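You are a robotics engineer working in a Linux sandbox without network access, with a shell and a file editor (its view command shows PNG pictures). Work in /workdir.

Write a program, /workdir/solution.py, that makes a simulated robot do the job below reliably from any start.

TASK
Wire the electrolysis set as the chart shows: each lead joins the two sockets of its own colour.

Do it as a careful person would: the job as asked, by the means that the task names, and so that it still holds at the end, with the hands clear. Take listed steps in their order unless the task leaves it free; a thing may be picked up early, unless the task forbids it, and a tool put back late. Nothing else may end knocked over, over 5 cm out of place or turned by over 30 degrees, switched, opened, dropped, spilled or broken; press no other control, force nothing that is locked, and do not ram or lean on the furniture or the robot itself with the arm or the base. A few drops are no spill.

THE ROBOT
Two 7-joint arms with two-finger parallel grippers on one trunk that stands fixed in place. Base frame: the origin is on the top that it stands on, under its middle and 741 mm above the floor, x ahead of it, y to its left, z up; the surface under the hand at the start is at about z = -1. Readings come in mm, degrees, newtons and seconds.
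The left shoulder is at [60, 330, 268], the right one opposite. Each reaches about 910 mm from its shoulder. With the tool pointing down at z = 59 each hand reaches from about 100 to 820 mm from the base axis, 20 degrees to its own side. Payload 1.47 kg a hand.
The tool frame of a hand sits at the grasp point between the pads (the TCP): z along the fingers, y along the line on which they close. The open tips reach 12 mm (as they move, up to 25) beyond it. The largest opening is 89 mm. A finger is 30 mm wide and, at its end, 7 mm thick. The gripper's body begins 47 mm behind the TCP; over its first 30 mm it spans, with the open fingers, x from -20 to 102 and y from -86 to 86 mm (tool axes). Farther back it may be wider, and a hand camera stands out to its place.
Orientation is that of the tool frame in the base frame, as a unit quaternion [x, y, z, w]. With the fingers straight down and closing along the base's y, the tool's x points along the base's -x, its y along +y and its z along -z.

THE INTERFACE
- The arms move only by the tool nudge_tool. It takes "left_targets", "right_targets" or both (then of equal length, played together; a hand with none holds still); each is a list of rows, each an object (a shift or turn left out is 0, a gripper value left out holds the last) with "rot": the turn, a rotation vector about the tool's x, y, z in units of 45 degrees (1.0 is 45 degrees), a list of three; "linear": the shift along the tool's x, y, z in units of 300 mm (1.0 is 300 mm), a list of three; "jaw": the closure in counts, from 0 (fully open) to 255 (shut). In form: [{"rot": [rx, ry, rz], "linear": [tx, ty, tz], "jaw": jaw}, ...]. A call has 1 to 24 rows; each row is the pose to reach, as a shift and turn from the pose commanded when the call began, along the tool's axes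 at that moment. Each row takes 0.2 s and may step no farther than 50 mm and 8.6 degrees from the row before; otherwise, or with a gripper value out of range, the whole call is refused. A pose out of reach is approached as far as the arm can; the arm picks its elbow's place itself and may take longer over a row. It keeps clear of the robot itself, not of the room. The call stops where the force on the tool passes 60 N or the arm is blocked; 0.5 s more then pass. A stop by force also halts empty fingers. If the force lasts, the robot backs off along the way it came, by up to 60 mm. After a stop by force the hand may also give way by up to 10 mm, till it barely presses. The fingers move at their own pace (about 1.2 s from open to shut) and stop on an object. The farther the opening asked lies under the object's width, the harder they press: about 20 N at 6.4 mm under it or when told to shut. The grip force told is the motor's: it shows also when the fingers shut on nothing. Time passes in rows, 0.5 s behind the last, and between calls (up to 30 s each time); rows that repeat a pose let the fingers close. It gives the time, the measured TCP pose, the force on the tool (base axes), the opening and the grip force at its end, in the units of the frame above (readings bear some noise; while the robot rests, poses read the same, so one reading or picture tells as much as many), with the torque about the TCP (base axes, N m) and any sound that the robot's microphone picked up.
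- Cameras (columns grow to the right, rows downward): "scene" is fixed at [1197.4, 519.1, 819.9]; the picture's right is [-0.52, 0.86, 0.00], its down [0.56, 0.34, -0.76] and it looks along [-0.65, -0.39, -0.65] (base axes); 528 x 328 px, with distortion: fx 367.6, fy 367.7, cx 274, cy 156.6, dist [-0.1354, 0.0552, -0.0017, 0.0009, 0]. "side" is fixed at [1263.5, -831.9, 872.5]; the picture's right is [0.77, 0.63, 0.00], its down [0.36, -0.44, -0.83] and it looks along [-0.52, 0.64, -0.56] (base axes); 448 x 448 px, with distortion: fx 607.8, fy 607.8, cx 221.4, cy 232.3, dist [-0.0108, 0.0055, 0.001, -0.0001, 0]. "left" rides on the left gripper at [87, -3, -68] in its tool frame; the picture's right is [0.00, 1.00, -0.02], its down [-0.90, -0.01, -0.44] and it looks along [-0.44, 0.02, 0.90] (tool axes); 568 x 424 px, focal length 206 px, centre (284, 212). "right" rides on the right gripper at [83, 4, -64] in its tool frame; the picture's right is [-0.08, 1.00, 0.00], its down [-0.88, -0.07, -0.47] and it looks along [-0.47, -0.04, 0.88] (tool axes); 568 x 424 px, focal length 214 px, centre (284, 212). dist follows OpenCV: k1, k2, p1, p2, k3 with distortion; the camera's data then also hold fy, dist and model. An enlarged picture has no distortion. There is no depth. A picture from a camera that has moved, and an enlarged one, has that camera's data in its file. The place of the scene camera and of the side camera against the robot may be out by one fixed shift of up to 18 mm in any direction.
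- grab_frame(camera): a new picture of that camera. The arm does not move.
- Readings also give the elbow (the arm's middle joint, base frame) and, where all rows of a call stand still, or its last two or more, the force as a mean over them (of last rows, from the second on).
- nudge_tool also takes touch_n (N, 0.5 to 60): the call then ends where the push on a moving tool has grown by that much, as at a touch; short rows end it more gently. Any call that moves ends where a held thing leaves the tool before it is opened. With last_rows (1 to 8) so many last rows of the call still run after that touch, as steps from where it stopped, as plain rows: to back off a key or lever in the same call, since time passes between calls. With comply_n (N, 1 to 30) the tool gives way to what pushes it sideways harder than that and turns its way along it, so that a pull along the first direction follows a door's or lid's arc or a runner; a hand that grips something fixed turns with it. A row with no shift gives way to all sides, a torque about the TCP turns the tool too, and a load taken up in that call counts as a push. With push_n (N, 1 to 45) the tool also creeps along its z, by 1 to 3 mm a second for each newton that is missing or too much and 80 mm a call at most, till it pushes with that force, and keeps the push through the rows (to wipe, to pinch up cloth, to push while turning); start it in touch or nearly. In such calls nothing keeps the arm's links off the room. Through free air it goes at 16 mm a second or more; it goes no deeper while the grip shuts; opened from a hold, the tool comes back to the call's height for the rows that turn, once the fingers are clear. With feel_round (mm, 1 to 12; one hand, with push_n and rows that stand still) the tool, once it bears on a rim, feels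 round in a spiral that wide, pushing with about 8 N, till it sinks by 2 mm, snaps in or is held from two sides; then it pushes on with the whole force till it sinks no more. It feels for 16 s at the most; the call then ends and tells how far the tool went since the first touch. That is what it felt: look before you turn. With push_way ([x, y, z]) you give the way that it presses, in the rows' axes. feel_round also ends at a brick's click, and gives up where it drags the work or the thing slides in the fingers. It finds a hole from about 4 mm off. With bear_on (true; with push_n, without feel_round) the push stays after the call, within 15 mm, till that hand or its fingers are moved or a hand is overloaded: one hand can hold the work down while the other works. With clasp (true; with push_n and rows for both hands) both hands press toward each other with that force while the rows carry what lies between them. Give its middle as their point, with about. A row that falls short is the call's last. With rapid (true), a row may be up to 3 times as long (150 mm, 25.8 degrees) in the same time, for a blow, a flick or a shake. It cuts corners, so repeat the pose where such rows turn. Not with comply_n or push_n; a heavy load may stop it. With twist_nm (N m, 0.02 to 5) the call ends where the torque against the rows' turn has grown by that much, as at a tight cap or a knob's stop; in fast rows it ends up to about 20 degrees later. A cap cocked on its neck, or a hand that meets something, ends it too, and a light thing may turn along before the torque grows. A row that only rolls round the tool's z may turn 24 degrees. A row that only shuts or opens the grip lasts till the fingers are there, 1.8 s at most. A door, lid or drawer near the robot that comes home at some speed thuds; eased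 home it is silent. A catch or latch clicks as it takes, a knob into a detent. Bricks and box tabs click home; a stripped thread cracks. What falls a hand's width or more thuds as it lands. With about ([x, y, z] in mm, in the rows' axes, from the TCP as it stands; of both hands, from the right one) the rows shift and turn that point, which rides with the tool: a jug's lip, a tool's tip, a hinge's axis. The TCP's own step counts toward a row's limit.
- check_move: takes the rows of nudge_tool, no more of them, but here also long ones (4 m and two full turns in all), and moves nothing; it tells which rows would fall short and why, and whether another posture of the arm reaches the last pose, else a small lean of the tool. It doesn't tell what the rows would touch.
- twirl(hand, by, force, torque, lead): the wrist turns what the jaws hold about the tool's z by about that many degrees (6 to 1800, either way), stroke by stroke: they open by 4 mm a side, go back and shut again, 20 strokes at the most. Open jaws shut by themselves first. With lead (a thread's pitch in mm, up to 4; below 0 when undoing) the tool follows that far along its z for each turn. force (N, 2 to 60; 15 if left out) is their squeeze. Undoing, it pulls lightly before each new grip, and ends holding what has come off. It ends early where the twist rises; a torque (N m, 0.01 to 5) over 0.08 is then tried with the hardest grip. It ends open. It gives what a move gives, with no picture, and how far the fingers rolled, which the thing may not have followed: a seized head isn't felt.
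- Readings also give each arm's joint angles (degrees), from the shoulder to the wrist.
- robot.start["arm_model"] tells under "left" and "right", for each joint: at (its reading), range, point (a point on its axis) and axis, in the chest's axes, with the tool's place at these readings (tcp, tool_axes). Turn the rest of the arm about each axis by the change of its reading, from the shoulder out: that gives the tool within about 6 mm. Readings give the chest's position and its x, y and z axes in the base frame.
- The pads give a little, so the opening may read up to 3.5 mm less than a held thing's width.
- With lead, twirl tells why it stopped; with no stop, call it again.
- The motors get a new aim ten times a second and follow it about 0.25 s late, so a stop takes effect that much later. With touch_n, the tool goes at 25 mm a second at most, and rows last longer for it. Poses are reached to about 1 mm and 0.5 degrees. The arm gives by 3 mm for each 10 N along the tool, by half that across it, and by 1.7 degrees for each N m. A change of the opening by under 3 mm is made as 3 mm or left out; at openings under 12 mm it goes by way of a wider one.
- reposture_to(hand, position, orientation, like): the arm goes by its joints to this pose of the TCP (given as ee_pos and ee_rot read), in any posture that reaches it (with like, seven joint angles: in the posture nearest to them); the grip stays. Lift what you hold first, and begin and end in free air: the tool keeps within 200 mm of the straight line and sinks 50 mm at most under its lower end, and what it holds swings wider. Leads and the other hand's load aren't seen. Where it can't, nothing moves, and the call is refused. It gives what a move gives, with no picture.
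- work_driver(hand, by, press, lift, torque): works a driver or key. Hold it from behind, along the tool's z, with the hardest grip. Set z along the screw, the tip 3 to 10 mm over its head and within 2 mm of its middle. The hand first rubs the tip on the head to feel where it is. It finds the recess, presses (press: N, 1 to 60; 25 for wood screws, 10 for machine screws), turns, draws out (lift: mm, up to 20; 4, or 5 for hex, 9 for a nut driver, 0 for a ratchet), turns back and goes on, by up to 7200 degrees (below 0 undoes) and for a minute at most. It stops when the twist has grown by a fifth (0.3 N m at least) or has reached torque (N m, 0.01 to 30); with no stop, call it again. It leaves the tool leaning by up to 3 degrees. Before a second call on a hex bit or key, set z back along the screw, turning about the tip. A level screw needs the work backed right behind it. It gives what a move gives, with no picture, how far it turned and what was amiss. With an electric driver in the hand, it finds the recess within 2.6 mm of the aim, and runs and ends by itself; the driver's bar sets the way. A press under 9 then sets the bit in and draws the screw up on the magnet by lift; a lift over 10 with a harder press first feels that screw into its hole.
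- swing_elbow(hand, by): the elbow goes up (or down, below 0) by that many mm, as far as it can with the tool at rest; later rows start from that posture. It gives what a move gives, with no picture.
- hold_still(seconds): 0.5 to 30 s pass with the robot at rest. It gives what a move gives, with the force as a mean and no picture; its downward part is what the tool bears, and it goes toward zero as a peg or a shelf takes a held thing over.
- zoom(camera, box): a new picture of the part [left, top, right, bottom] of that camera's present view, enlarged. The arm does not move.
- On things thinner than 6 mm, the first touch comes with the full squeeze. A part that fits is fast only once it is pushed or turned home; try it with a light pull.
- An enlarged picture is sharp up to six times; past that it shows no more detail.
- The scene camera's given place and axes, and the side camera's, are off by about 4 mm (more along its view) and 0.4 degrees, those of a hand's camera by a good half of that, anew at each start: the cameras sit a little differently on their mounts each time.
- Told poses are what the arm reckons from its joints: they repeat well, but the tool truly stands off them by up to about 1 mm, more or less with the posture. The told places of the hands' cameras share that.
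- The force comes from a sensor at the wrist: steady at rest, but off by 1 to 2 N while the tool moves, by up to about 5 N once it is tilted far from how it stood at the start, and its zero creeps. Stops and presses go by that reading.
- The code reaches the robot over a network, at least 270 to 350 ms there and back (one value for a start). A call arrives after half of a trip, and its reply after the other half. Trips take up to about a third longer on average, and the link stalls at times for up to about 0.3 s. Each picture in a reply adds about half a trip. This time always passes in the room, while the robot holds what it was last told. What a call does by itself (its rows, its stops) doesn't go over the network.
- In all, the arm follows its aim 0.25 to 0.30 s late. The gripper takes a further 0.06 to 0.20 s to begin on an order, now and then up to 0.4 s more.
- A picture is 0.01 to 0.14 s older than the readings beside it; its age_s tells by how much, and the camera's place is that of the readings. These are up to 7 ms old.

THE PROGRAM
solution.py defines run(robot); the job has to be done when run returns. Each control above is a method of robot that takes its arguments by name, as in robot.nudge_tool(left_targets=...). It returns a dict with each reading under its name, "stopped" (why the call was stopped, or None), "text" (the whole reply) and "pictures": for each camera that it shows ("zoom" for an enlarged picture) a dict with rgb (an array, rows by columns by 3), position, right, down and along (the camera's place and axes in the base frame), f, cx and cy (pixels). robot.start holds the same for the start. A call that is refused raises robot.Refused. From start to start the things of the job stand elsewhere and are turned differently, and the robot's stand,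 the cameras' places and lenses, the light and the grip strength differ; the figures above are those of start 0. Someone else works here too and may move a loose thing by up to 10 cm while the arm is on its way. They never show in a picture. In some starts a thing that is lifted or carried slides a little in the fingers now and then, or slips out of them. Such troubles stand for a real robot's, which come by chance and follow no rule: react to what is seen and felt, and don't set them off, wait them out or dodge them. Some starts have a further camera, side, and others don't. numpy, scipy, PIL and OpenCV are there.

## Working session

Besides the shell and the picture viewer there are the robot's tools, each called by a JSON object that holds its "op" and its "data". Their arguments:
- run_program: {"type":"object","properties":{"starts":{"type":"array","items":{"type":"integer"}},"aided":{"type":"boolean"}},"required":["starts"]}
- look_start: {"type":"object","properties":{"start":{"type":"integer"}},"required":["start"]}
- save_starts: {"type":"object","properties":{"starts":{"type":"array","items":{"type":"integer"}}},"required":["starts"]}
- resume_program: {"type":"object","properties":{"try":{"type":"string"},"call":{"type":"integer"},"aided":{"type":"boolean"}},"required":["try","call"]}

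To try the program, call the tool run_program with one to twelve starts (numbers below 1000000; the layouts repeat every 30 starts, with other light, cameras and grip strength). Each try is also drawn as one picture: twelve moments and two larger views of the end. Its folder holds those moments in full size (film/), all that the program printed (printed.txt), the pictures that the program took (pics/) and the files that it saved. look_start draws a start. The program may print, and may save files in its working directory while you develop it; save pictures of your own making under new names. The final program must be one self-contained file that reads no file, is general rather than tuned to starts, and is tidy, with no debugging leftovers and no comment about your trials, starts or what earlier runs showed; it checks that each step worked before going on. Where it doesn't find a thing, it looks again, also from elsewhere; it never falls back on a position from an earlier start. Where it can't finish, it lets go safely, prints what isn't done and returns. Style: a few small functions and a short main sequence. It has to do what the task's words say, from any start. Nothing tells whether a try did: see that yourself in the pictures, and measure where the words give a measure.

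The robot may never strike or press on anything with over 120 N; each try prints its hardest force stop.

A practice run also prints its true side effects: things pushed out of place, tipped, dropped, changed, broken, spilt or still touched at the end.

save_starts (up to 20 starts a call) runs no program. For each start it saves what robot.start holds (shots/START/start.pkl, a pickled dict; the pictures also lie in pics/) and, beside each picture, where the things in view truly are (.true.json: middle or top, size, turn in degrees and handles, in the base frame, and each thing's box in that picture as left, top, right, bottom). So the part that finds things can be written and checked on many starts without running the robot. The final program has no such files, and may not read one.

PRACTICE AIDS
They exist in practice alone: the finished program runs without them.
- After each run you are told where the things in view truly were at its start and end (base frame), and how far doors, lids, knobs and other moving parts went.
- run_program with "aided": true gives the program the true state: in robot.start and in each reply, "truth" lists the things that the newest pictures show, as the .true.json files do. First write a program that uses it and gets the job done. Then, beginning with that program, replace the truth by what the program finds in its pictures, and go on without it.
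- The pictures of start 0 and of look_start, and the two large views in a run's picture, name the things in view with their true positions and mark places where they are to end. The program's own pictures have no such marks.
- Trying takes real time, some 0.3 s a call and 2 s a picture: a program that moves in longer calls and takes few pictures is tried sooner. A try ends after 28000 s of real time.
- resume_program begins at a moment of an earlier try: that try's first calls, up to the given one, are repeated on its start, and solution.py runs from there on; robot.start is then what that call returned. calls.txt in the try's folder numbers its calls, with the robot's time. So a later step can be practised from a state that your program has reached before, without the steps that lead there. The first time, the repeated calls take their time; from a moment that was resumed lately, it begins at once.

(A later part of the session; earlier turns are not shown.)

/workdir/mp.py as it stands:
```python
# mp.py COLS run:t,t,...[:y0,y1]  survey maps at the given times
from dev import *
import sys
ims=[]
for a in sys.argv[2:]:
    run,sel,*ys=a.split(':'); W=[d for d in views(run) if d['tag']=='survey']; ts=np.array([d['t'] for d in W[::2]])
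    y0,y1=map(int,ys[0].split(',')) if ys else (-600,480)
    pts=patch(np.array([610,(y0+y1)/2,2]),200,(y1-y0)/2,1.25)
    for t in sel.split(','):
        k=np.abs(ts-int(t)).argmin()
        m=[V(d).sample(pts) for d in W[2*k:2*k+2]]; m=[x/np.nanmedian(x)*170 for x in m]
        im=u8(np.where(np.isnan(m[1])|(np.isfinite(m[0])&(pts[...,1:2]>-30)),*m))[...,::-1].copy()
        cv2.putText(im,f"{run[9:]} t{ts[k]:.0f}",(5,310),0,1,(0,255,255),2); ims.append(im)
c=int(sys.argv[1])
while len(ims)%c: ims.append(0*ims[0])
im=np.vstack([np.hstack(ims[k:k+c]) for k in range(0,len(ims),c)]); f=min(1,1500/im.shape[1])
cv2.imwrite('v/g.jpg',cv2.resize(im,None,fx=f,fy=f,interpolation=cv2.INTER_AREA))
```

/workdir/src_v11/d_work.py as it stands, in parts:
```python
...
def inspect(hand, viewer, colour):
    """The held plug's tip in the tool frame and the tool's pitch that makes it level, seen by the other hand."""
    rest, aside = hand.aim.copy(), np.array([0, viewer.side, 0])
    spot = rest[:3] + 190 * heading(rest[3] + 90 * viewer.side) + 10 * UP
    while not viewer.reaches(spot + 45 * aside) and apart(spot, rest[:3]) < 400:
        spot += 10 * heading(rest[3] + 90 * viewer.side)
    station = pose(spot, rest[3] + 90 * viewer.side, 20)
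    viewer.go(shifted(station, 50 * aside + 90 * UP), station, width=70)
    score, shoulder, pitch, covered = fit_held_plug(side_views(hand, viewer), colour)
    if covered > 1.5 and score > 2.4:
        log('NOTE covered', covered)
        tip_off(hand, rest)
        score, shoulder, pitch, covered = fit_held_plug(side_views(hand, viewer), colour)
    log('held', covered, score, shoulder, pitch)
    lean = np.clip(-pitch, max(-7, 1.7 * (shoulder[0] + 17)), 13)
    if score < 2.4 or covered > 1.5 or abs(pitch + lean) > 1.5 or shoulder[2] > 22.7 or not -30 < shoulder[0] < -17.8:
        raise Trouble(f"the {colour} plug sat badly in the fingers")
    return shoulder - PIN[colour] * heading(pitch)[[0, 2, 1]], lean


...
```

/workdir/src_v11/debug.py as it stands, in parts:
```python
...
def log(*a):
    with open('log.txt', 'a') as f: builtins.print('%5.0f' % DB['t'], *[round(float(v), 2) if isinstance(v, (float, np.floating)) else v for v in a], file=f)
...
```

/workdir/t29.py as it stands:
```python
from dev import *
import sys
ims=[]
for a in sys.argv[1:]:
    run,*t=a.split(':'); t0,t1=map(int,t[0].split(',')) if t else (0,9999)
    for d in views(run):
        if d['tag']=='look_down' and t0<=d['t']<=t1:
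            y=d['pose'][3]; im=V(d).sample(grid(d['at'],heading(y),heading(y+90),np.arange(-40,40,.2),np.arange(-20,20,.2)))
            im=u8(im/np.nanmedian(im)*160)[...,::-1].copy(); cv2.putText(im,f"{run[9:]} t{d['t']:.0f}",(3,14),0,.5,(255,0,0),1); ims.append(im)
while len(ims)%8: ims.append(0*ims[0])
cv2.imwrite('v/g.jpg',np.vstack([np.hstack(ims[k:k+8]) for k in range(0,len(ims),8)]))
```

```bash
cd /workdir && python3 sm.py -a '02[7-9]_*' '03*' '04*' | sed 's/\[boot.*//' | python3 -c "
import sys,collections,re
c=collections.Counter()
for l in sys.stdin:
    p=re.findall(r'P\((-?\d+)mm,(\d+)N(,S)?',l)
    if p:
        k=sum(int(d)<5 for d,f,s in p); c[k]+=1
        if k>1: print(l[:200].rstrip())
print(c)"; python3 mp.py 4 042_start152:756,808,872,940 042_start156:170,199,215,1047 042_start165:59,153,658,735
```

```text
485 red l7 (574,271) gap0 w13 held(-20,20,-1) hole(-0.0,-0.0,0.01) P(-8mm,15N) e(-1.5,-3.9) hole(0.0,-0.0,0.01) P(-2mm,11N) e(-0.3,-2.3) hole(-0.0,0.0,0.01) P(-0mm,12N) e(-2.0,-2.3) hole(-0.0,-0.0,0.0
159 bla r1 (581,-10) gap0 w13 held(-20,20,0) P(1mm,12N) e(1.0,0.1) hole(0.1,-2.9,0.25) P(2mm,13N) e(1.4,-0.0)
767 yel r0 (585,-274) gap0 w14 held(-21,20,0) P(2mm,14N) e(0.0,-2.7) hole(0.1,-3.4,0.25) P(3mm,12N) e(-0.4,0.1) hole(-0.2,-2.9,0.21) P(2mm,12N) e(-0.2,-2.4) hole(-0.5,-2.4,0.25) P(2mm,11N) e(-0.1,-2.0
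Counter({0: 550, 1: 10, 4: 1, 2: 1, 5: 1})
```

View /workdir/v/g.jpg

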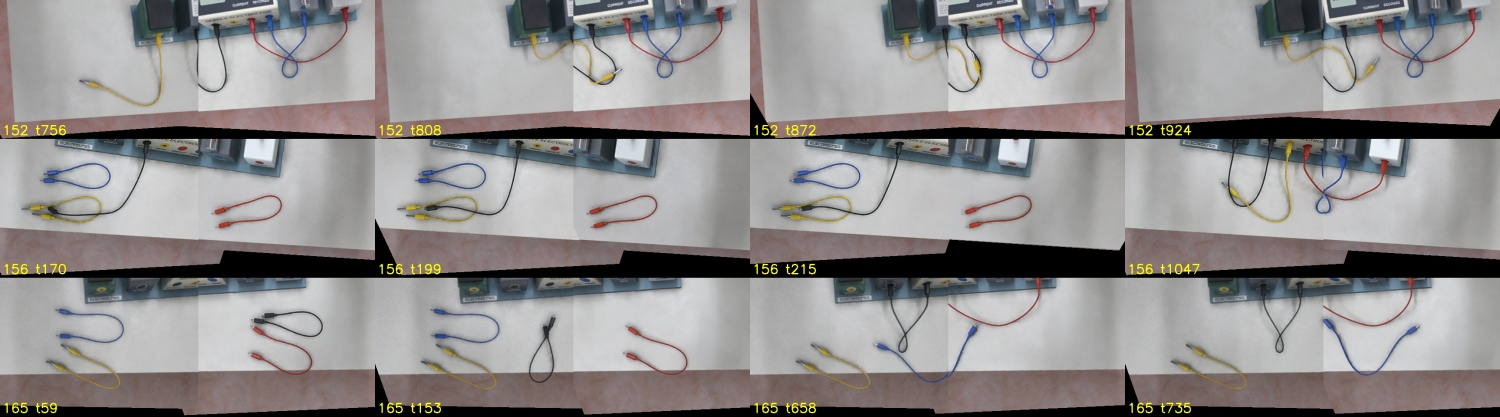

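```bash
cd /workdir && sed -i 's/1.7 \* (shoulder\[0\] + 17)/1.7 * (shoulder[0] + 16)/' src/d_work.py && sh mk.sh && python3 smoke.py 032_start64 | tail -3
```

```text
True [False, False, True, False, False, False, False, False]
DRAW red left [562.5  228.75  -0.4 ] -83.64128545040438 259.35646900175857 [567.5  418.75  -7.4 ] False
True
```

{"op": "run_program", "data": {"starts": [167,144,145,146,147,148,151,187,161,168,150,141]}}

```text
start 167: the program ran to its end; ended at 1159 s after 527 calls; force stops 0; side effects: none; picture: runs/043_start167/film.png
truly, at the start (base frame, mm): red lead middle [626.0, 228.0, -5.0]; red plug middle [693.0, 138.0, -2.0], turned -152.0 degrees; red plug middle [605.0, 116.0, -2.0], turned 5.0 degrees; yellow lead middle [783.0, -253.0, -12.0]; yellow plug middle [755.0, -353.0, 0.0], turned 159.0 degrees; yellow plug middle [710.0, -347.0, -2.0], turned 151.0 degrees; blue lead middle [568.0, -291.0, -5.0]; blue plug middle [625.0, -381.0, -2.0], turned -154.0 degrees; blue plug middle [587.0, -397.0, -2.0], turned -159.0 degrees; black lead middle [597.0, 346.0, -5.0]; black plug middle [665.0, 256.0, -2.0], turned -160.0 degrees; black plug middle [530.0, 239.0, -2.0], turned -26.0 degrees; hand electrode middle [440.0, 154.0, 38.0], turned 99.0 degrees; wiring chart middle [232.0, 1.0, 123.0], turned 84.0 degrees; needle dock middle [422.0, 261.0, 60.0], turned 99.0 degrees; battery block middle [489.0, -175.0, 35.0], turned 99.0 degrees
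truly, at the end (base frame, mm): red lead middle [558.0, 152.0, 12.0]; red plug middle [498.0, 17.0, 33.0], turned 101.0 degrees; red plug middle [469.0, 267.0, 33.0], turned -86.0 degrees; yellow lead middle [599.0, -139.0, 33.0]; yellow plug middle [528.0, -277.0, 33.0], turned 99.0 degrees; yellow plug middle [496.0, -29.0, 33.0], turned 97.0 degrees; blue lead middle [560.0, 136.0, 16.0]; blue plug middle [492.0, 62.0, 33.0], turned 98.0 degrees; blue plug middle [482.0, 160.0, 33.0], turned 100.0 degrees; black lead middle [614.0, -122.0, 21.0]; black plug middle [525.0, -172.0, 32.0], turned 99.0 degrees; black plug middle [511.0, -72.0, 33.0], turned 94.0 degrees; foot switch middle [478.0, -284.0, 32.0], turned 98.0 degrees; battery block middle [465.0, -178.0, 32.0], turned 96.0 degrees; needle dock middle [412.0, 260.0, 59.0], turned 97.0 degrees; hand electrode middle [426.0, 153.0, 37.0], turned 97.0 degrees
truly, parts that move: teal mailer left front ear turns from 90 (shut) to 0 (open) degrees: -0 at the start, -0 to -0 on the way, -0 at the end
Setback: a lead caught on something or slipped out of the fingers
Setback: the black plug sat badly in the fingers
All four leads are plugged in.

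start 144: the program ran to its end; ended at 941 s after 427 calls; force stops 0; side effects: none; picture: runs/043_start144/film.png
truly, at the start (base frame, mm): red lead middle [612.0, 216.0, 1.0]; red plug middle [575.0, 115.0, 4.0], turned 147.0 degrees; red plug middle [559.0, 133.0, 4.0], turned -19.0 degrees; yellow lead middle [703.0, -247.0, 0.0]; yellow plug middle [720.0, -350.0, 4.0], turned 180.0 degrees; yellow plug middle [674.0, -365.0, 4.0], turned 166.0 degrees; blue lead middle [520.0, -289.0, 1.0]; blue plug middle [570.0, -376.0, 4.0], turned -159.0 degrees; blue plug middle [518.0, -405.0, 4.0], turned 14.0 degrees; black lead middle [567.0, 314.0, 0.0]; black plug middle [565.0, 210.0, 4.0], turned -146.0 degrees; black plug middle [526.0, 218.0, 4.0], turned -54.0 degrees; hand electrode middle [396.0, 174.0, 44.0], turned 92.0 degrees; needle dock middle [393.0, 277.0, 67.0], turned 92.0 degrees; battery block middle [406.0, -142.0, 38.0], turned 92.0 degrees; foot switch middle [409.0, -244.0, 38.0], turned 92.0 degrees
truly, at the end (base frame, mm): red lead middle [535.0, 164.0, 18.0]; red plug middle [459.0, 41.0, 39.0], turned 96.0 degrees; red plug middle [450.0, 278.0, 39.0], turned -91.0 degrees; yellow lead middle [547.0, -120.0, 24.0]; yellow plug middle [458.0, -243.0, 40.0], turned 90.0 degrees; yellow plug middle [453.0, -6.0, 39.0], turned 95.0 degrees; blue lead middle [557.0, 137.0, 20.0]; blue plug middle [455.0, 176.0, 39.0], turned 91.0 degrees; blue plug middle [457.0, 88.0, 39.0], turned 90.0 degrees; black lead middle [564.0, -92.0, 17.0]; black plug middle [467.0, -141.0, 39.0], turned 98.0 degrees; black plug middle [463.0, -52.0, 39.0], turned 96.0 degrees; foot switch middle [407.0, -245.0, 38.0], turned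 91.0 degrees; hand electrode middle [396.0, 174.0, 44.0], turned 92.0 degrees; needle dock middle [391.0, 277.0, 67.0], turned 92.0 degrees; battery block middle [405.0, -142.0, 38.0], turned 91.0 degrees
Setback: the blue plug sat badly in the fingers
All four leads are plugged in.

start 145: the program ran to its end; ended at 1500 s after 724 calls; force stops 0; side effects: none; picture: runs/043_start145/film.png
truly, at the start (base frame, mm): red lead middle [482.0, 264.0, -4.0]; red plug middle [561.0, 193.0, -1.0], turned -136.0 degrees; red plug middle [530.0, 167.0, -1.0], turned 39.0 degrees; yellow lead middle [602.0, -240.0, -2.0]; yellow plug middle [664.0, -345.0, -1.0], turned -71.0 degrees; yellow plug middle [667.0, -307.0, -1.0], turned 102.0 degrees; blue lead middle [558.0, -232.0, -4.0]; blue plug middle [584.0, -315.0, -1.0], turned 158.0 degrees; blue plug middle [542.0, -349.0, -1.0], turned -14.0 degrees; black lead middle [486.0, 338.0, -4.0]; black plug middle [513.0, 237.0, -1.0], turned 11.0 degrees; black plug middle [473.0, 233.0, 3.0], turned -96.0 degrees; electrolysis unit middle [366.0, 70.0, 44.0], turned 95.0 degrees; hand electrode middle [351.0, 234.0, 39.0], turned 95.0 degrees; foot switch middle [392.0, -200.0, 34.0], turned 95.0 degrees; battery block middle [382.0, -94.0, 33.0], turned 95.0 degrees
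truly, at the end (base frame, mm): red lead middle [481.0, 229.0, 12.0]; red plug middle [413.0, 99.0, 35.0], turned 99.0 degrees; red plug middle [395.0, 345.0, 35.0], turned -87.0 degrees; yellow lead middle [514.0, -61.0, 17.0]; yellow plug middle [442.0, -195.0, 35.0], turned 98.0 degrees; yellow plug middle [411.0, 51.0, 35.0], turned -85.0 degrees; blue lead middle [505.0, 211.0, 14.0]; blue plug middle [408.0, 145.0, 35.0], turned 97.0 degrees; blue plug middle [405.0, 239.0, 35.0], turned -88.0 degrees; black lead middle [525.0, -17.0, 11.0]; black plug middle [425.0, 6.0, 35.0], turned 94.0 degrees; black plug middle [439.0, -90.0, 35.0], turned 89.0 degrees; foot switch middle [391.0, -200.0, 34.0], turned 96.0 degrees; hand electrode middle [346.0, 233.0, 39.0], turned 95.0 degrees; electrolysis unit middle [357.0, 69.0, 44.0], turned 96.0 degrees; needle dock middle [336.0, 340.0, 62.0], turned 95.0 degrees
truly, parts that move: teal mailer left front ear turns from 90 (shut) to 0 (open) degrees: -0 at the start, -0 to -0 on the way, -0 at the end
Setback: the black plug could not be gripped
Setback: the black plug sat badly in the fingers
Setback: the black plug sat badly in the fingers
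Setback: the black plug sat badly in the fingers
Setback: the black plug sat badly in the fingers
Setback: the black plug sat badly in the fingers
Setback: the black plug sat badly in the fingers
Setback: the red plug sat badly in the fingers
Setback: a lead caught on something or slipped out of the fingers
All four leads are plugged in.

start 146: the simulator could not run this start; take another

start 147: the program ran to its end; ended at 910 s after 430 calls; force stops 0; side effects: none; picture: runs/043_start147/film.png
truly, at the start (base frame, mm): red lead middle [621.0, 362.0, 3.0]; red plug middle [690.0, 278.0, 5.0], turned -168.0 degrees; red plug middle [650.0, 263.0, 5.0], turned 25.0 degrees; yellow lead middle [624.0, -245.0, 2.0]; yellow plug middle [659.0, -361.0, 5.0], turned -28.0 degrees; yellow plug middle [601.0, -352.0, 5.0], turned -11.0 degrees; blue lead middle [504.0, -209.0, 3.0]; blue plug middle [562.0, -294.0, 5.0], turned -138.0 degrees; blue plug middle [525.0, -312.0, 5.0], turned 25.0 degrees; black lead middle [654.0, 303.0, 3.0]; black plug middle [647.0, 203.0, 8.0], turned 138.0 degrees; black plug middle [611.0, 216.0, 5.0], turned -173.0 degrees; battery block middle [400.0, -101.0, 39.0], turned 83.0 degrees; electrolysis unit middle [421.0, 61.0, 49.0], turned 83.0 degrees; foot switch middle [387.0, -206.0, 39.0], turned 83.0 degrees; wiring chart middle [214.0, 70.0, 128.0], turned 83.0 degrees
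truly, at the end (base frame, mm): red lead middle [570.0, 191.0, 20.0]; red plug middle [508.0, 321.0, 40.0], turned -96.0 degrees; red plug middle [476.0, 78.0, 40.0], turned -94.0 degrees; yellow lead middle [535.0, -98.0, 22.0]; yellow plug middle [435.0, -212.0, 40.0], turned 82.0 degrees; yellow plug middle [464.0, 34.0, 40.0], turned -98.0 degrees; blue lead middle [585.0, 148.0, 20.0]; blue plug middle [482.0, 122.0, 40.0], turned -98.0 degrees; blue plug middle [495.0, 217.0, 40.0], turned -102.0 degrees; black lead middle [551.0, -83.0, 14.0]; black plug middle [457.0, -109.0, 40.0], turned 91.0 degrees; black plug middle [467.0, -12.0, 40.0], turned -134.0 degrees; hand electrode middle [438.0, 224.0, 44.0], turned 83.0 degrees; needle dock middle [452.0, 329.0, 66.0], turned 82.0 degrees; foot switch middle [384.0, -205.0, 39.0], turned 83.0 degrees; electrolysis unit middle [416.0, 63.0, 49.0], turned 83.0 degrees
Setback: the red plug sat badly in the fingers
All four leads are plugged in.

start 148: the program ran to its end; ended at 844 s after 410 calls; force stops 0; side effects: none; picture: runs/043_start148/film.png
truly, at the start (base frame, mm): red lead middle [632.0, 259.0, 0.0]; red plug middle [609.0, 155.0, 2.0], turned -22.0 degrees; red plug middle [572.0, 169.0, 2.0], turned -22.0 degrees; yellow lead middle [601.0, -208.0, 2.0]; yellow plug middle [687.0, -251.0, 2.0], turned -162.0 degrees; yellow plug middle [628.0, -345.0, 2.0], turned -168.0 degrees; blue lead middle [576.0, -248.0, 0.0]; blue plug middle [564.0, -359.0, 2.0], turned 19.0 degrees; blue plug middle [587.0, -333.0, 2.0], turned -42.0 degrees; black lead middle [663.0, 327.0, -1.0]; black plug middle [662.0, 204.0, 2.0], turned 170.0 degrees; black plug middle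 [560.0, 278.0, 2.0], turned 154.0 degrees; hand electrode middle [418.0, 223.0, 42.0], turned 91.0 degrees; needle dock middle [417.0, 331.0, 65.0], turned 91.0 degrees; electrolysis unit middle [420.0, 56.0, 47.0], turned 91.0 degrees; battery block middle [422.0, -111.0, 36.0], turned 91.0 degrees
truly, at the end (base frame, mm): red lead middle [549.0, 207.0, 17.0]; red plug middle [476.0, 79.0, 38.0], turned -91.0 degrees; red plug middle [475.0, 333.0, 38.0], turned -91.0 degrees; yellow lead middle [558.0, -91.0, 25.0]; yellow plug middle [474.0, -220.0, 38.0], turned 87.0 degrees; yellow plug middle [467.0, 32.0, 38.0], turned 95.0 degrees; blue lead middle [560.0, 178.0, 19.0]; blue plug middle [475.0, 125.0, 38.0], turned 90.0 degrees; blue plug middle [476.0, 224.0, 38.0], turned 82.0 degrees; black lead middle [577.0, -58.0, 16.0]; black plug middle [481.0, -112.0, 37.0], turned 98.0 degrees; black plug middle [477.0, -15.0, 38.0], turned -98.0 degrees; hand electrode middle [417.0, 223.0, 42.0], turned 91.0 degrees; foot switch middle [423.0, -220.0, 37.0], turned 90.0 degrees; needle dock middle [416.0, 332.0, 65.0], turned 91.0 degrees; electrolysis unit middle [415.0, 55.0, 47.0], turned 90.0 degrees
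All four leads are plugged in.

start 151: the program ran to its end; ended at 985 s after 478 calls; force stops 0; side effects: none; picture: runs/043_start151/film.png
truly, at the start (base frame, mm): red lead middle [627.0, 286.0, 4.0]; red plug middle [698.0, 193.0, 5.0], turned 24.0 degrees; red plug middle [605.0, 177.0, 5.0], turned 6.0 degrees; yellow lead middle [710.0, -252.0, 0.0]; yellow plug middle [673.0, -366.0, 5.0], turned -30.0 degrees; yellow plug middle [655.0, -340.0, 5.0], turned -14.0 degrees; blue lead middle [564.0, -285.0, 2.0]; blue plug middle [610.0, -382.0, 5.0], turned -161.0 degrees; blue plug middle [561.0, -390.0, 5.0], turned -12.0 degrees; black lead middle [603.0, 345.0, 1.0]; black plug middle [610.0, 241.0, 5.0], turned -21.0 degrees; black plug middle [571.0, 246.0, 5.0], turned -52.0 degrees; hand electrode middle [441.0, 177.0, 45.0], turned 90.0 degrees; needle dock middle [442.0, 286.0, 68.0], turned 90.0 degrees; battery block middle [441.0, -156.0, 40.0], turned 90.0 degrees; wiring chart middle [222.0, 148.0, 124.0], turned 83.0 degrees
truly, at the end (base frame, mm): red lead middle [567.0, 160.0, 20.0]; red plug middle [491.0, 32.0, 41.0], turned 93.0 degrees; red plug middle [494.0, 286.0, 41.0], turned -92.0 degrees; yellow lead middle [572.0, -138.0, 25.0]; yellow plug middle [488.0, -265.0, 41.0], turned -93.0 degrees; yellow plug middle [482.0, -15.0, 41.0], turned -92.0 degrees; blue lead middle [590.0, 142.0, 31.0]; blue plug middle [492.0, 78.0, 41.0], turned -91.0 degrees; blue plug middle [496.0, 177.0, 41.0], turned -90.0 degrees; black lead middle [593.0, -109.0, 17.0]; black plug middle [498.0, -160.0, 41.0], turned 92.0 degrees; black plug middle [491.0, -61.0, 41.0], turned -110.0 degrees; foot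 switch middle [436.0, -265.0, 40.0], turned 90.0 degrees; hand electrode middle [437.0, 177.0, 45.0], turned 90.0 degrees; needle dock middle [435.0, 287.0, 68.0], turned 90.0 degrees; battery block middle [437.0, -158.0, 40.0], turned 88.0 degrees
truly, parts that move: teal mailer front wall turns from 90 (shut) to 0 (open) degrees: 0 at the start, 0 to 0 on the way, 0 at the end
Setback: the blue plug sat badly in the fingers
All four leads are plugged in.

start 187: the program ran to its end; ended at 910 s after 424 calls; force stops 0; side effects: none; picture: runs/043_start187/film.png
truly, at the start (base frame, mm): red lead middle [645.0, 254.0, -2.0]; red plug middle [611.0, 144.0, 1.0], turned 154.0 degrees; red plug middle [601.0, 176.0, 1.0], turned -9.0 degrees; yellow lead middle [627.0, -342.0, -1.0]; yellow plug middle [679.0, -449.0, 1.0], turned -171.0 degrees; yellow plug middle [607.0, -457.0, 1.0], turned -163.0 degrees; blue lead middle [561.0, -336.0, -2.0]; blue plug middle [531.0, -430.0, 1.0], turned 131.0 degrees; blue plug middle [469.0, -410.0, 1.0], turned -44.0 degrees; black lead middle [557.0, 219.0, -3.0]; black plug middle [570.0, 145.0, 1.0], turned -24.0 degrees; black plug middle [555.0, 99.0, 1.0], turned -124.0 degrees; hand electrode middle [388.0, 154.0, 41.0], turned 89.0 degrees; needle dock middle [389.0, 260.0, 65.0], turned 89.0 degrees; wiring chart middle [177.0, 52.0, 123.0], turned 85.0 degrees; electrolysis unit middle [386.0, -9.0, 46.0], turned 89.0 degrees
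truly, at the end (base frame, mm): red lead middle [520.0, 138.0, 15.0]; red plug middle [437.0, 15.0, 37.0], turned 93.0 degrees; red plug middle [447.0, 260.0, 37.0], turned -93.0 degrees; yellow lead middle [521.0, -156.0, 22.0]; yellow plug middle [434.0, -280.0, 37.0], turned 92.0 degrees; yellow plug middle [429.0, -32.0, 37.0], turned 91.0 degrees; blue lead middle [541.0, 105.0, 16.0]; blue plug middle [437.0, 62.0, 37.0], turned 91.0 degrees; blue plug middle [445.0, 154.0, 37.0], turned -96.0 degrees; black lead middle [538.0, -131.0, 13.0]; black plug middle [441.0, -177.0, 36.0], turned 106.0 degrees; black plug middle [439.0, -80.0, 37.0], turned 95.0 degrees; foot switch middle [382.0, -280.0, 36.0], turned 89.0 degrees; needle dock middle [387.0, 260.0, 65.0], turned 90.0 degrees; hand electrode middle [384.0, 154.0, 41.0], turned 90.0 degrees; battery block middle [378.0, -174.0, 36.0], turned 87.0 degrees
truly, parts that move: teal mailer front wall turns from 90 (shut) to 0 (open) degrees: -0 at the start, -0 to -0 on the way, -0 at the end; teal mailer left front ear turns from 90 (shut) to 0 (open) degrees: -0 at the start, -0 to -0 on the way, -0 at the end
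All four leads are plugged in.

start 161: the program ran to its end; ended at 915 s after 442 calls; force stops 0; side effects: none; picture: runs/043_start161/film.png
truly, at the start (base frame, mm): red lead middle [649.0, 285.0, -5.0]; red plug middle [685.0, 182.0, -3.0], turned 7.0 degrees; red plug middle [615.0, 180.0, -3.0], turned -9.0 degrees; yellow lead middle [739.0, -244.0, -8.0]; yellow plug middle [722.0, -358.0, -3.0], turned 147.0 degrees; yellow plug middle [670.0, -336.0, -3.0], turned 160.0 degrees; blue lead middle [628.0, -236.0, -3.0]; blue plug middle [585.0, -305.0, -3.0], turned 139.0 degrees; blue plug middle [644.0, -347.0, -3.0], turned -166.0 degrees; black lead middle [583.0, 350.0, -7.0]; black plug middle [600.0, 245.0, -3.0], turned -10.0 degrees; black plug middle [542.0, 251.0, -3.0], turned -43.0 degrees; hand electrode middle [444.0, 210.0, 37.0], turned 93.0 degrees; needle dock middle [439.0, 312.0, 60.0], turned 93.0 degrees; battery block middle [461.0, -107.0, 31.0], turned 93.0 degrees; foot switch middle [466.0, -210.0, 32.0], turned 93.0 degrees
truly, at the end (base frame, mm): red lead middle [580.0, 205.0, 12.0]; red plug middle [500.0, 83.0, 33.0], turned 103.0 degrees; red plug middle [495.0, 316.0, 33.0], turned -89.0 degrees; yellow lead middle [598.0, -80.0, 19.0]; yellow plug middle [518.0, -207.0, 33.0], turned 94.0 degrees; yellow plug middle [498.0, 35.0, 33.0], turned -84.0 degrees; blue lead middle [602.0, 175.0, 18.0]; blue plug middle [497.0, 129.0, 33.0], turned -84.0 degrees; blue plug middle [503.0, 214.0, 33.0], turned -87.0 degrees; black lead middle [614.0, -59.0, 10.0]; black plug middle [519.0, -107.0, 32.0], turned -91.0 degrees; black plug middle [512.0, -11.0, 33.0], turned -91.0 degrees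; hand electrode middle [442.0, 211.0, 37.0], turned 93.0 degrees; foot switch middle [466.0, -210.0, 32.0], turned 93.0 degrees; needle dock middle [435.0, 313.0, 60.0], turned 93.0 degrees; electrolysis unit middle [443.0, 53.0, 42.0], turned 96.0 degrees
All four leads are plugged in.

start 168: the program ran to its end; ended at 904 s after 425 calls; force stops 0; side effects: none; picture: runs/043_start168/film.png
truly, at the start (base frame, mm): red lead middle [537.0, 172.0, -2.0]; red plug middle [580.0, 73.0, 2.0], turned -170.0 degrees; red plug middle [539.0, 66.0, 2.0], turned 8.0 degrees; yellow lead middle [757.0, -343.0, -13.0]; yellow plug middle [703.0, -442.0, 3.0], turned 139.0 degrees; yellow plug middle [679.0, -422.0, 2.0], turned 142.0 degrees; blue lead middle [615.0, -335.0, -1.0]; blue plug middle [605.0, -460.0, 2.0], turned 165.0 degrees; blue plug middle [519.0, -390.0, 2.0], turned -43.0 degrees; black lead middle [642.0, 239.0, -2.0]; black plug middle [608.0, 166.0, 2.0], turned 134.0 degrees; black plug middle [578.0, 141.0, 2.0], turned 172.0 degrees; battery block middle [428.0, -190.0, 37.0], turned 99.0 degrees; hand electrode middle [375.0, 130.0, 43.0], turned 99.0 degrees; electrolysis unit middle [402.0, -30.0, 48.0], turned 99.0 degrees; foot switch middle [445.0, -294.0, 37.0], turned 99.0 degrees
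truly, at the end (base frame, mm): red lead middle [515.0, 140.0, 16.0]; red plug middle [457.0, 3.0, 38.0], turned 102.0 degrees; red plug middle [417.0, 242.0, 38.0], turned -84.0 degrees; yellow lead middle [566.0, -148.0, 22.0]; yellow plug middle [498.0, -285.0, 38.0], turned 101.0 degrees; yellow plug middle [457.0, -46.0, 38.0], turned 99.0 degrees; blue lead middle [539.0, 120.0, 28.0]; blue plug middle [449.0, 50.0, 38.0], turned -80.0 degrees; blue plug middle [434.0, 140.0, 38.0], turned -81.0 degrees; black lead middle [569.0, -130.0, 17.0]; black plug middle [476.0, -92.0, 38.0], turned 104.0 degrees; black plug middle [489.0, -181.0, 38.0], turned -96.0 degrees; foot switch middle [444.0, -294.0, 37.0], turned 99.0 degrees; battery block middle [426.0, -191.0, 37.0], turned 99.0 degrees; needle dock middle [357.0, 233.0, 66.0], turned 99.0 degrees; hand electrode middle [374.0, 130.0, 43.0], turned 100.0 degrees
Setback: there was no room for the fingers round a plug
All four leads are plugged in.

start 150: the program ran to its end; ended at 849 s after 406 calls; force stops 0; side effects: none; picture: runs/043_start150/film.png
truly, at the start (base frame, mm): red lead middle [619.0, 371.0, 4.0]; red plug middle [682.0, 286.0, 6.0], turned -153.0 degrees; red plug middle [645.0, 269.0, 6.0], turned 22.0 degrees; yellow lead middle [618.0, -232.0, 2.0]; yellow plug middle [657.0, -344.0, 6.0], turned -45.0 degrees; yellow plug middle [571.0, -344.0, 6.0], turned -142.0 degrees; blue lead middle [486.0, -237.0, 3.0]; blue plug middle [536.0, -317.0, 6.0], turned -172.0 degrees; blue plug middle [445.0, -362.0, 6.0], turned -15.0 degrees; black lead middle [579.0, 361.0, 2.0]; black plug middle [594.0, 258.0, 6.0], turned -52.0 degrees; black plug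 middle [554.0, 260.0, 6.0], turned -54.0 degrees; battery block middle [390.0, -88.0, 40.0], turned 84.0 degrees; foot switch middle [380.0, -194.0, 40.0], turned 84.0 degrees; electrolysis unit middle [407.0, 76.0, 51.0], turned 84.0 degrees; wiring chart middle [219.0, 79.0, 126.0], turned 83.0 degrees
truly, at the end (base frame, mm): red lead middle [551.0, 209.0, 20.0]; red plug middle [460.0, 94.0, 41.0], turned 89.0 degrees; red plug middle [489.0, 339.0, 41.0], turned -99.0 degrees; yellow lead middle [528.0, -82.0, 27.0]; yellow plug middle [430.0, -199.0, 42.0], turned 81.0 degrees; yellow plug middle [448.0, 48.0, 41.0], turned -102.0 degrees; blue lead middle [571.0, 179.0, 31.0]; blue plug middle [465.0, 140.0, 41.0], turned -96.0 degrees; blue plug middle [479.0, 234.0, 41.0], turned -96.0 degrees; black lead middle [549.0, -57.0, 18.0]; black plug middle [449.0, -96.0, 41.0], turned 97.0 degrees; black plug middle [452.0, 1.0, 41.0], turned -103.0 degrees; hand electrode middle [419.0, 240.0, 46.0], turned 85.0 degrees; needle dock middle [430.0, 346.0, 68.0], turned 84.0 degrees; foot switch middle [378.0, -194.0, 40.0], turned 84.0 degrees; electrolysis unit middle [399.0, 77.0, 51.0], turned 84.0 degrees
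All four leads are plugged in.

start 141: the program ran to its end; ended at 898 s after 428 calls; force stops 0; side effects: none; picture: runs/043_start141/film.png
truly, at the start (base frame, mm): red lead middle [641.0, 121.0, 2.0]; red plug middle [707.0, 54.0, 5.0], turned -126.0 degrees; red plug middle [672.0, 8.0, 5.0], turned 27.0 degrees; yellow lead middle [671.0, -344.0, 1.0]; yellow plug middle [693.0, -453.0, 5.0], turned -8.0 degrees; yellow plug middle [644.0, -462.0, 5.0], turned -8.0 degrees; blue lead middle [579.0, -386.0, 2.0]; blue plug middle [591.0, -497.0, 5.0], turned -179.0 degrees; blue plug middle [569.0, -481.0, 5.0], turned 5.0 degrees; black lead middle [581.0, 238.0, 1.0]; black plug middle [593.0, 127.0, 5.0], turned -119.0 degrees; black plug middle [570.0, 146.0, 5.0], turned 13.0 degrees; battery block middle [419.0, -224.0, 40.0], turned 84.0 degrees; hand electrode middle [452.0, 98.0, 46.0], turned 84.0 degrees; foot switch middle [408.0, -328.0, 40.0], turned 84.0 degrees; wiring chart middle [231.0, -41.0, 126.0], turned 84.0 degrees
truly, at the end (base frame, mm): red lead middle [582.0, 66.0, 19.0]; red plug middle [491.0, -47.0, 41.0], turned 87.0 degrees; red plug middle [519.0, 197.0, 41.0], turned -99.0 degrees; yellow lead middle [558.0, -221.0, 26.0]; yellow plug middle [457.0, -334.0, 41.0], turned 88.0 degrees; yellow plug middle [477.0, -94.0, 41.0], turned 85.0 degrees; blue lead middle [603.0, 46.0, 31.0]; blue plug middle [496.0, 0.0, 41.0], turned -93.0 degrees; blue plug middle [511.0, 93.0, 41.0], turned -97.0 degrees; black lead middle [578.0, -199.0, 18.0]; black plug middle [477.0, -231.0, 41.0], turned 93.0 degrees; black plug middle [482.0, -142.0, 41.0], turned -119.0 degrees; needle dock middle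 [458.0, 203.0, 69.0], turned 84.0 degrees; battery block middle [414.0, -224.0, 40.0], turned 84.0 degrees; foot switch middle [404.0, -329.0, 40.0], turned 84.0 degrees; hand electrode middle [451.0, 99.0, 46.0], turned 85.0 degrees
truly, parts that move: teal mailer front wall turns from 90 (shut) to 0 (open) degrees: 0 at the start, 0 to 0 on the way, 0 at the end; teal mailer left front ear turns from 90 (shut) to 0 (open) degrees: -0 at the start, -0 to -0 on the way, -0 at the end; teal mailer right front ear turns from 90 (shut) to 0 (open) degrees: -0 at the start, -0 to -0 on the way, -0 at the end
All four leads are plugged in.
```

```bash
cd /workdir; cp -r src src_v12; python3 sm.py '043_*' | cut -c1-230; python3 - <<'E'
import re
for r in ('043_start145','043_start167'):
    print(r,[l.split()[0] for l in open(f'/workdir/runs/{r}/log.txt') if 'survey right' in l])
E
```

```text
== 043_start141 9 steps
56 bla r2 (571,145) [land 0 9 land 24 1] gap0 w14 held(-25,19,-1) P(13mm,19N,S) e(0.9,0.5)
442 blu r5 (592,-500) relay [land 0 11 land 48 0 shift -4] gap0 w14
== 043_start144 10 steps
233 red l7 (558,135) [land 0 11 land 32 0 shift -3] gap0 w13 held(-22,20,1) P(14mm,5N,S) e(0.2,0.6)
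486 blu l5 (584,99) gap0 w13 held(-19,15,12) [T: the blue plug sat badly in the fingers]
== 043_start145 20 steps
58 bla l2 (472,232) [land 0 4] gap0 w14 [deeper [550. 287.]] gap0 w0 [T: the black plug could not be gripped]
100 bla l2 (558,278) [land 0 6 land -40 0] gap0 w14 held(-17,14,0 s1.1) [T: the black plug sat badly in the fingers]
190 bla l2 (560,19) gap0 w13 held(-21,21,-17) [T: the black plug sat badly in the fingers]
264 DRAW bla r (589,-64) gap0 w3
396 bla r1 (531,-70) gap0 w13 held(-21,15,11) [T: the black plug sat badly in the fingers]
451 bla r1 (569,-104) gap0 w13 held(-21,14,15) [T: the black plug sat badly in the fingers]
510 DRAW bla r (576,-41) gap0 w3
542 bla r1 (598,-145) gap0 w14 held(-22,15,11) [T: the black plug sat badly in the fingers]
597 bla r1 (551,-86) gap0 w13 held(-21,14,15) [T: the black plug sat badly in the fingers]
654 red l7 (519,232) [land 0 14 land -24 0 shift 0] gap0 w14 held(-18,20,-5 s2.8) [T: the red plug sat badly in the fingers]
1161 yel r3 (678,-314) [land 0 6 land -24 0 shift -3] gap0 w14 held(-22,20,1) P(33mm,30N,S) e(3.0,-0.1)
1282 yel r0 (598,-135) gap0 w13 held(-23,20,1) P(31mm,23N,S) e(-0.1,0.4) [plugged 1.0 0.3 1.0 1.0 1.0 1.0 1.0 1.0]
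1374 bla r1 (531,-64) [land 0 4] gap0 w14 [T: a lead caught on something or slipped out of the fingers]
== 043_start147 10 steps
228 red l7 (686,265) [land 0 14 land -40 0 shift -3] gap0 w13 held(-18,17,9) [T: the red plug sat badly in the fingers]
== 043_start148 9 steps
406 blu r5 (562,-358) relay [land 0 6 land -24 0 shift 3 shift -3] gap0 w13
== 043_start150 9 steps
59 bla l2 (555,260) gap0 w13 held(-22,18,6) P(3mm,11N) e(0.3,-0.4) P(9mm,16N,S) e(0.6,-0.7)
== 043_start151 11 steps
58 bla l1 (610,241) relay [land 0 4] gap0 w14
207 bla r2 (612,-8) gap0 w13 held(-22,20,0) P(3mm,14N) e(1.2,-0.5) P(11mm,21N,S) e(2.0,-0.8)
537 blu l5 (608,74) gap0 w13 held(-22,16,10) [T: the blue plug sat badly in the fingers]
== 043_start161 11 steps
157 DRAW bla r (596,-58) gap0 w3
795 yel r3 (654,-66) relay [land 0 4] gap0 w14
== 043_start167 13 steps
51 blu f9 (624,-379) gap0 w13 [1 3 8 12 14 15 16 16 16 17 19 21 24] [T: a lead caught on something or slipped out of the fingers]
141 blu f9 (591,-411) gap0 w13 [4 13 1 0 1 0]
281 bla r2 (612,-65) gap0 w13 held(-20,15,11) [T: the black plug sat badly in the fingers]
== 043_start168 10 steps
60 bla l2 (576,141) [land 0 13 land 56 3 land -24 4] [T: there was no room for the fingers round a plug]
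95 bla l2 (606,159) gap0 w14 [deeper [650. 144.]] gap0 w14 held(-29,20,-1) P(12mm,10N,S) e(0.2,-0.1)
200 bla r1 (580,141) [land 0 4] gap0 w14 [deeper [606. 20.]] gap0 w14 held(-22,20,1) P(12mm,9N,S) e(0.8,0.3)
== 043_start187 9 steps
62 bla l2 (554,95) gap0 w14 held(-20,19,2) P(3mm,13N) e(1.2,-0.1) P(11mm,20N,S) e(0.0,-0.6)
043_start145 ['13', '58', '100', '190', '264', '299', '396', '451', '510', '542', '597', '654', '732', '832', '914', '972', '1070', '1161', '1282', '1372', '1374', '1417', '1499']
043_start167 ['13', '130', '205', '222', '281', '359', '455', '535', '634', '716', '778', '881', '962', '1067', '1158']
```

```bash
cd /workdir && python3 mp.py 4 043_start145:190,299,396,451,510,542,597,654,1374,1417:-330,250 043_start167:281,359:-330,250; cp v/g.jpg v/g2.jpg; python3 t29.py 043_start145:390,640 043_start167:280,400; python3 -c "
import cv2,numpy as np
a,b=cv2.imread('v/g2.jpg'),cv2.imread('v/g.jpg')[:,:1200]; b=cv2.resize(b,None,fx=a.shape[1]/b.shape[1],fy=a.shape[1]/b.shape[1]*1.0); cv2.imwrite('v/g.jpg',np.vstack([a,b[:,:a.shape[1]]]))"
```

```text
(no output)
```

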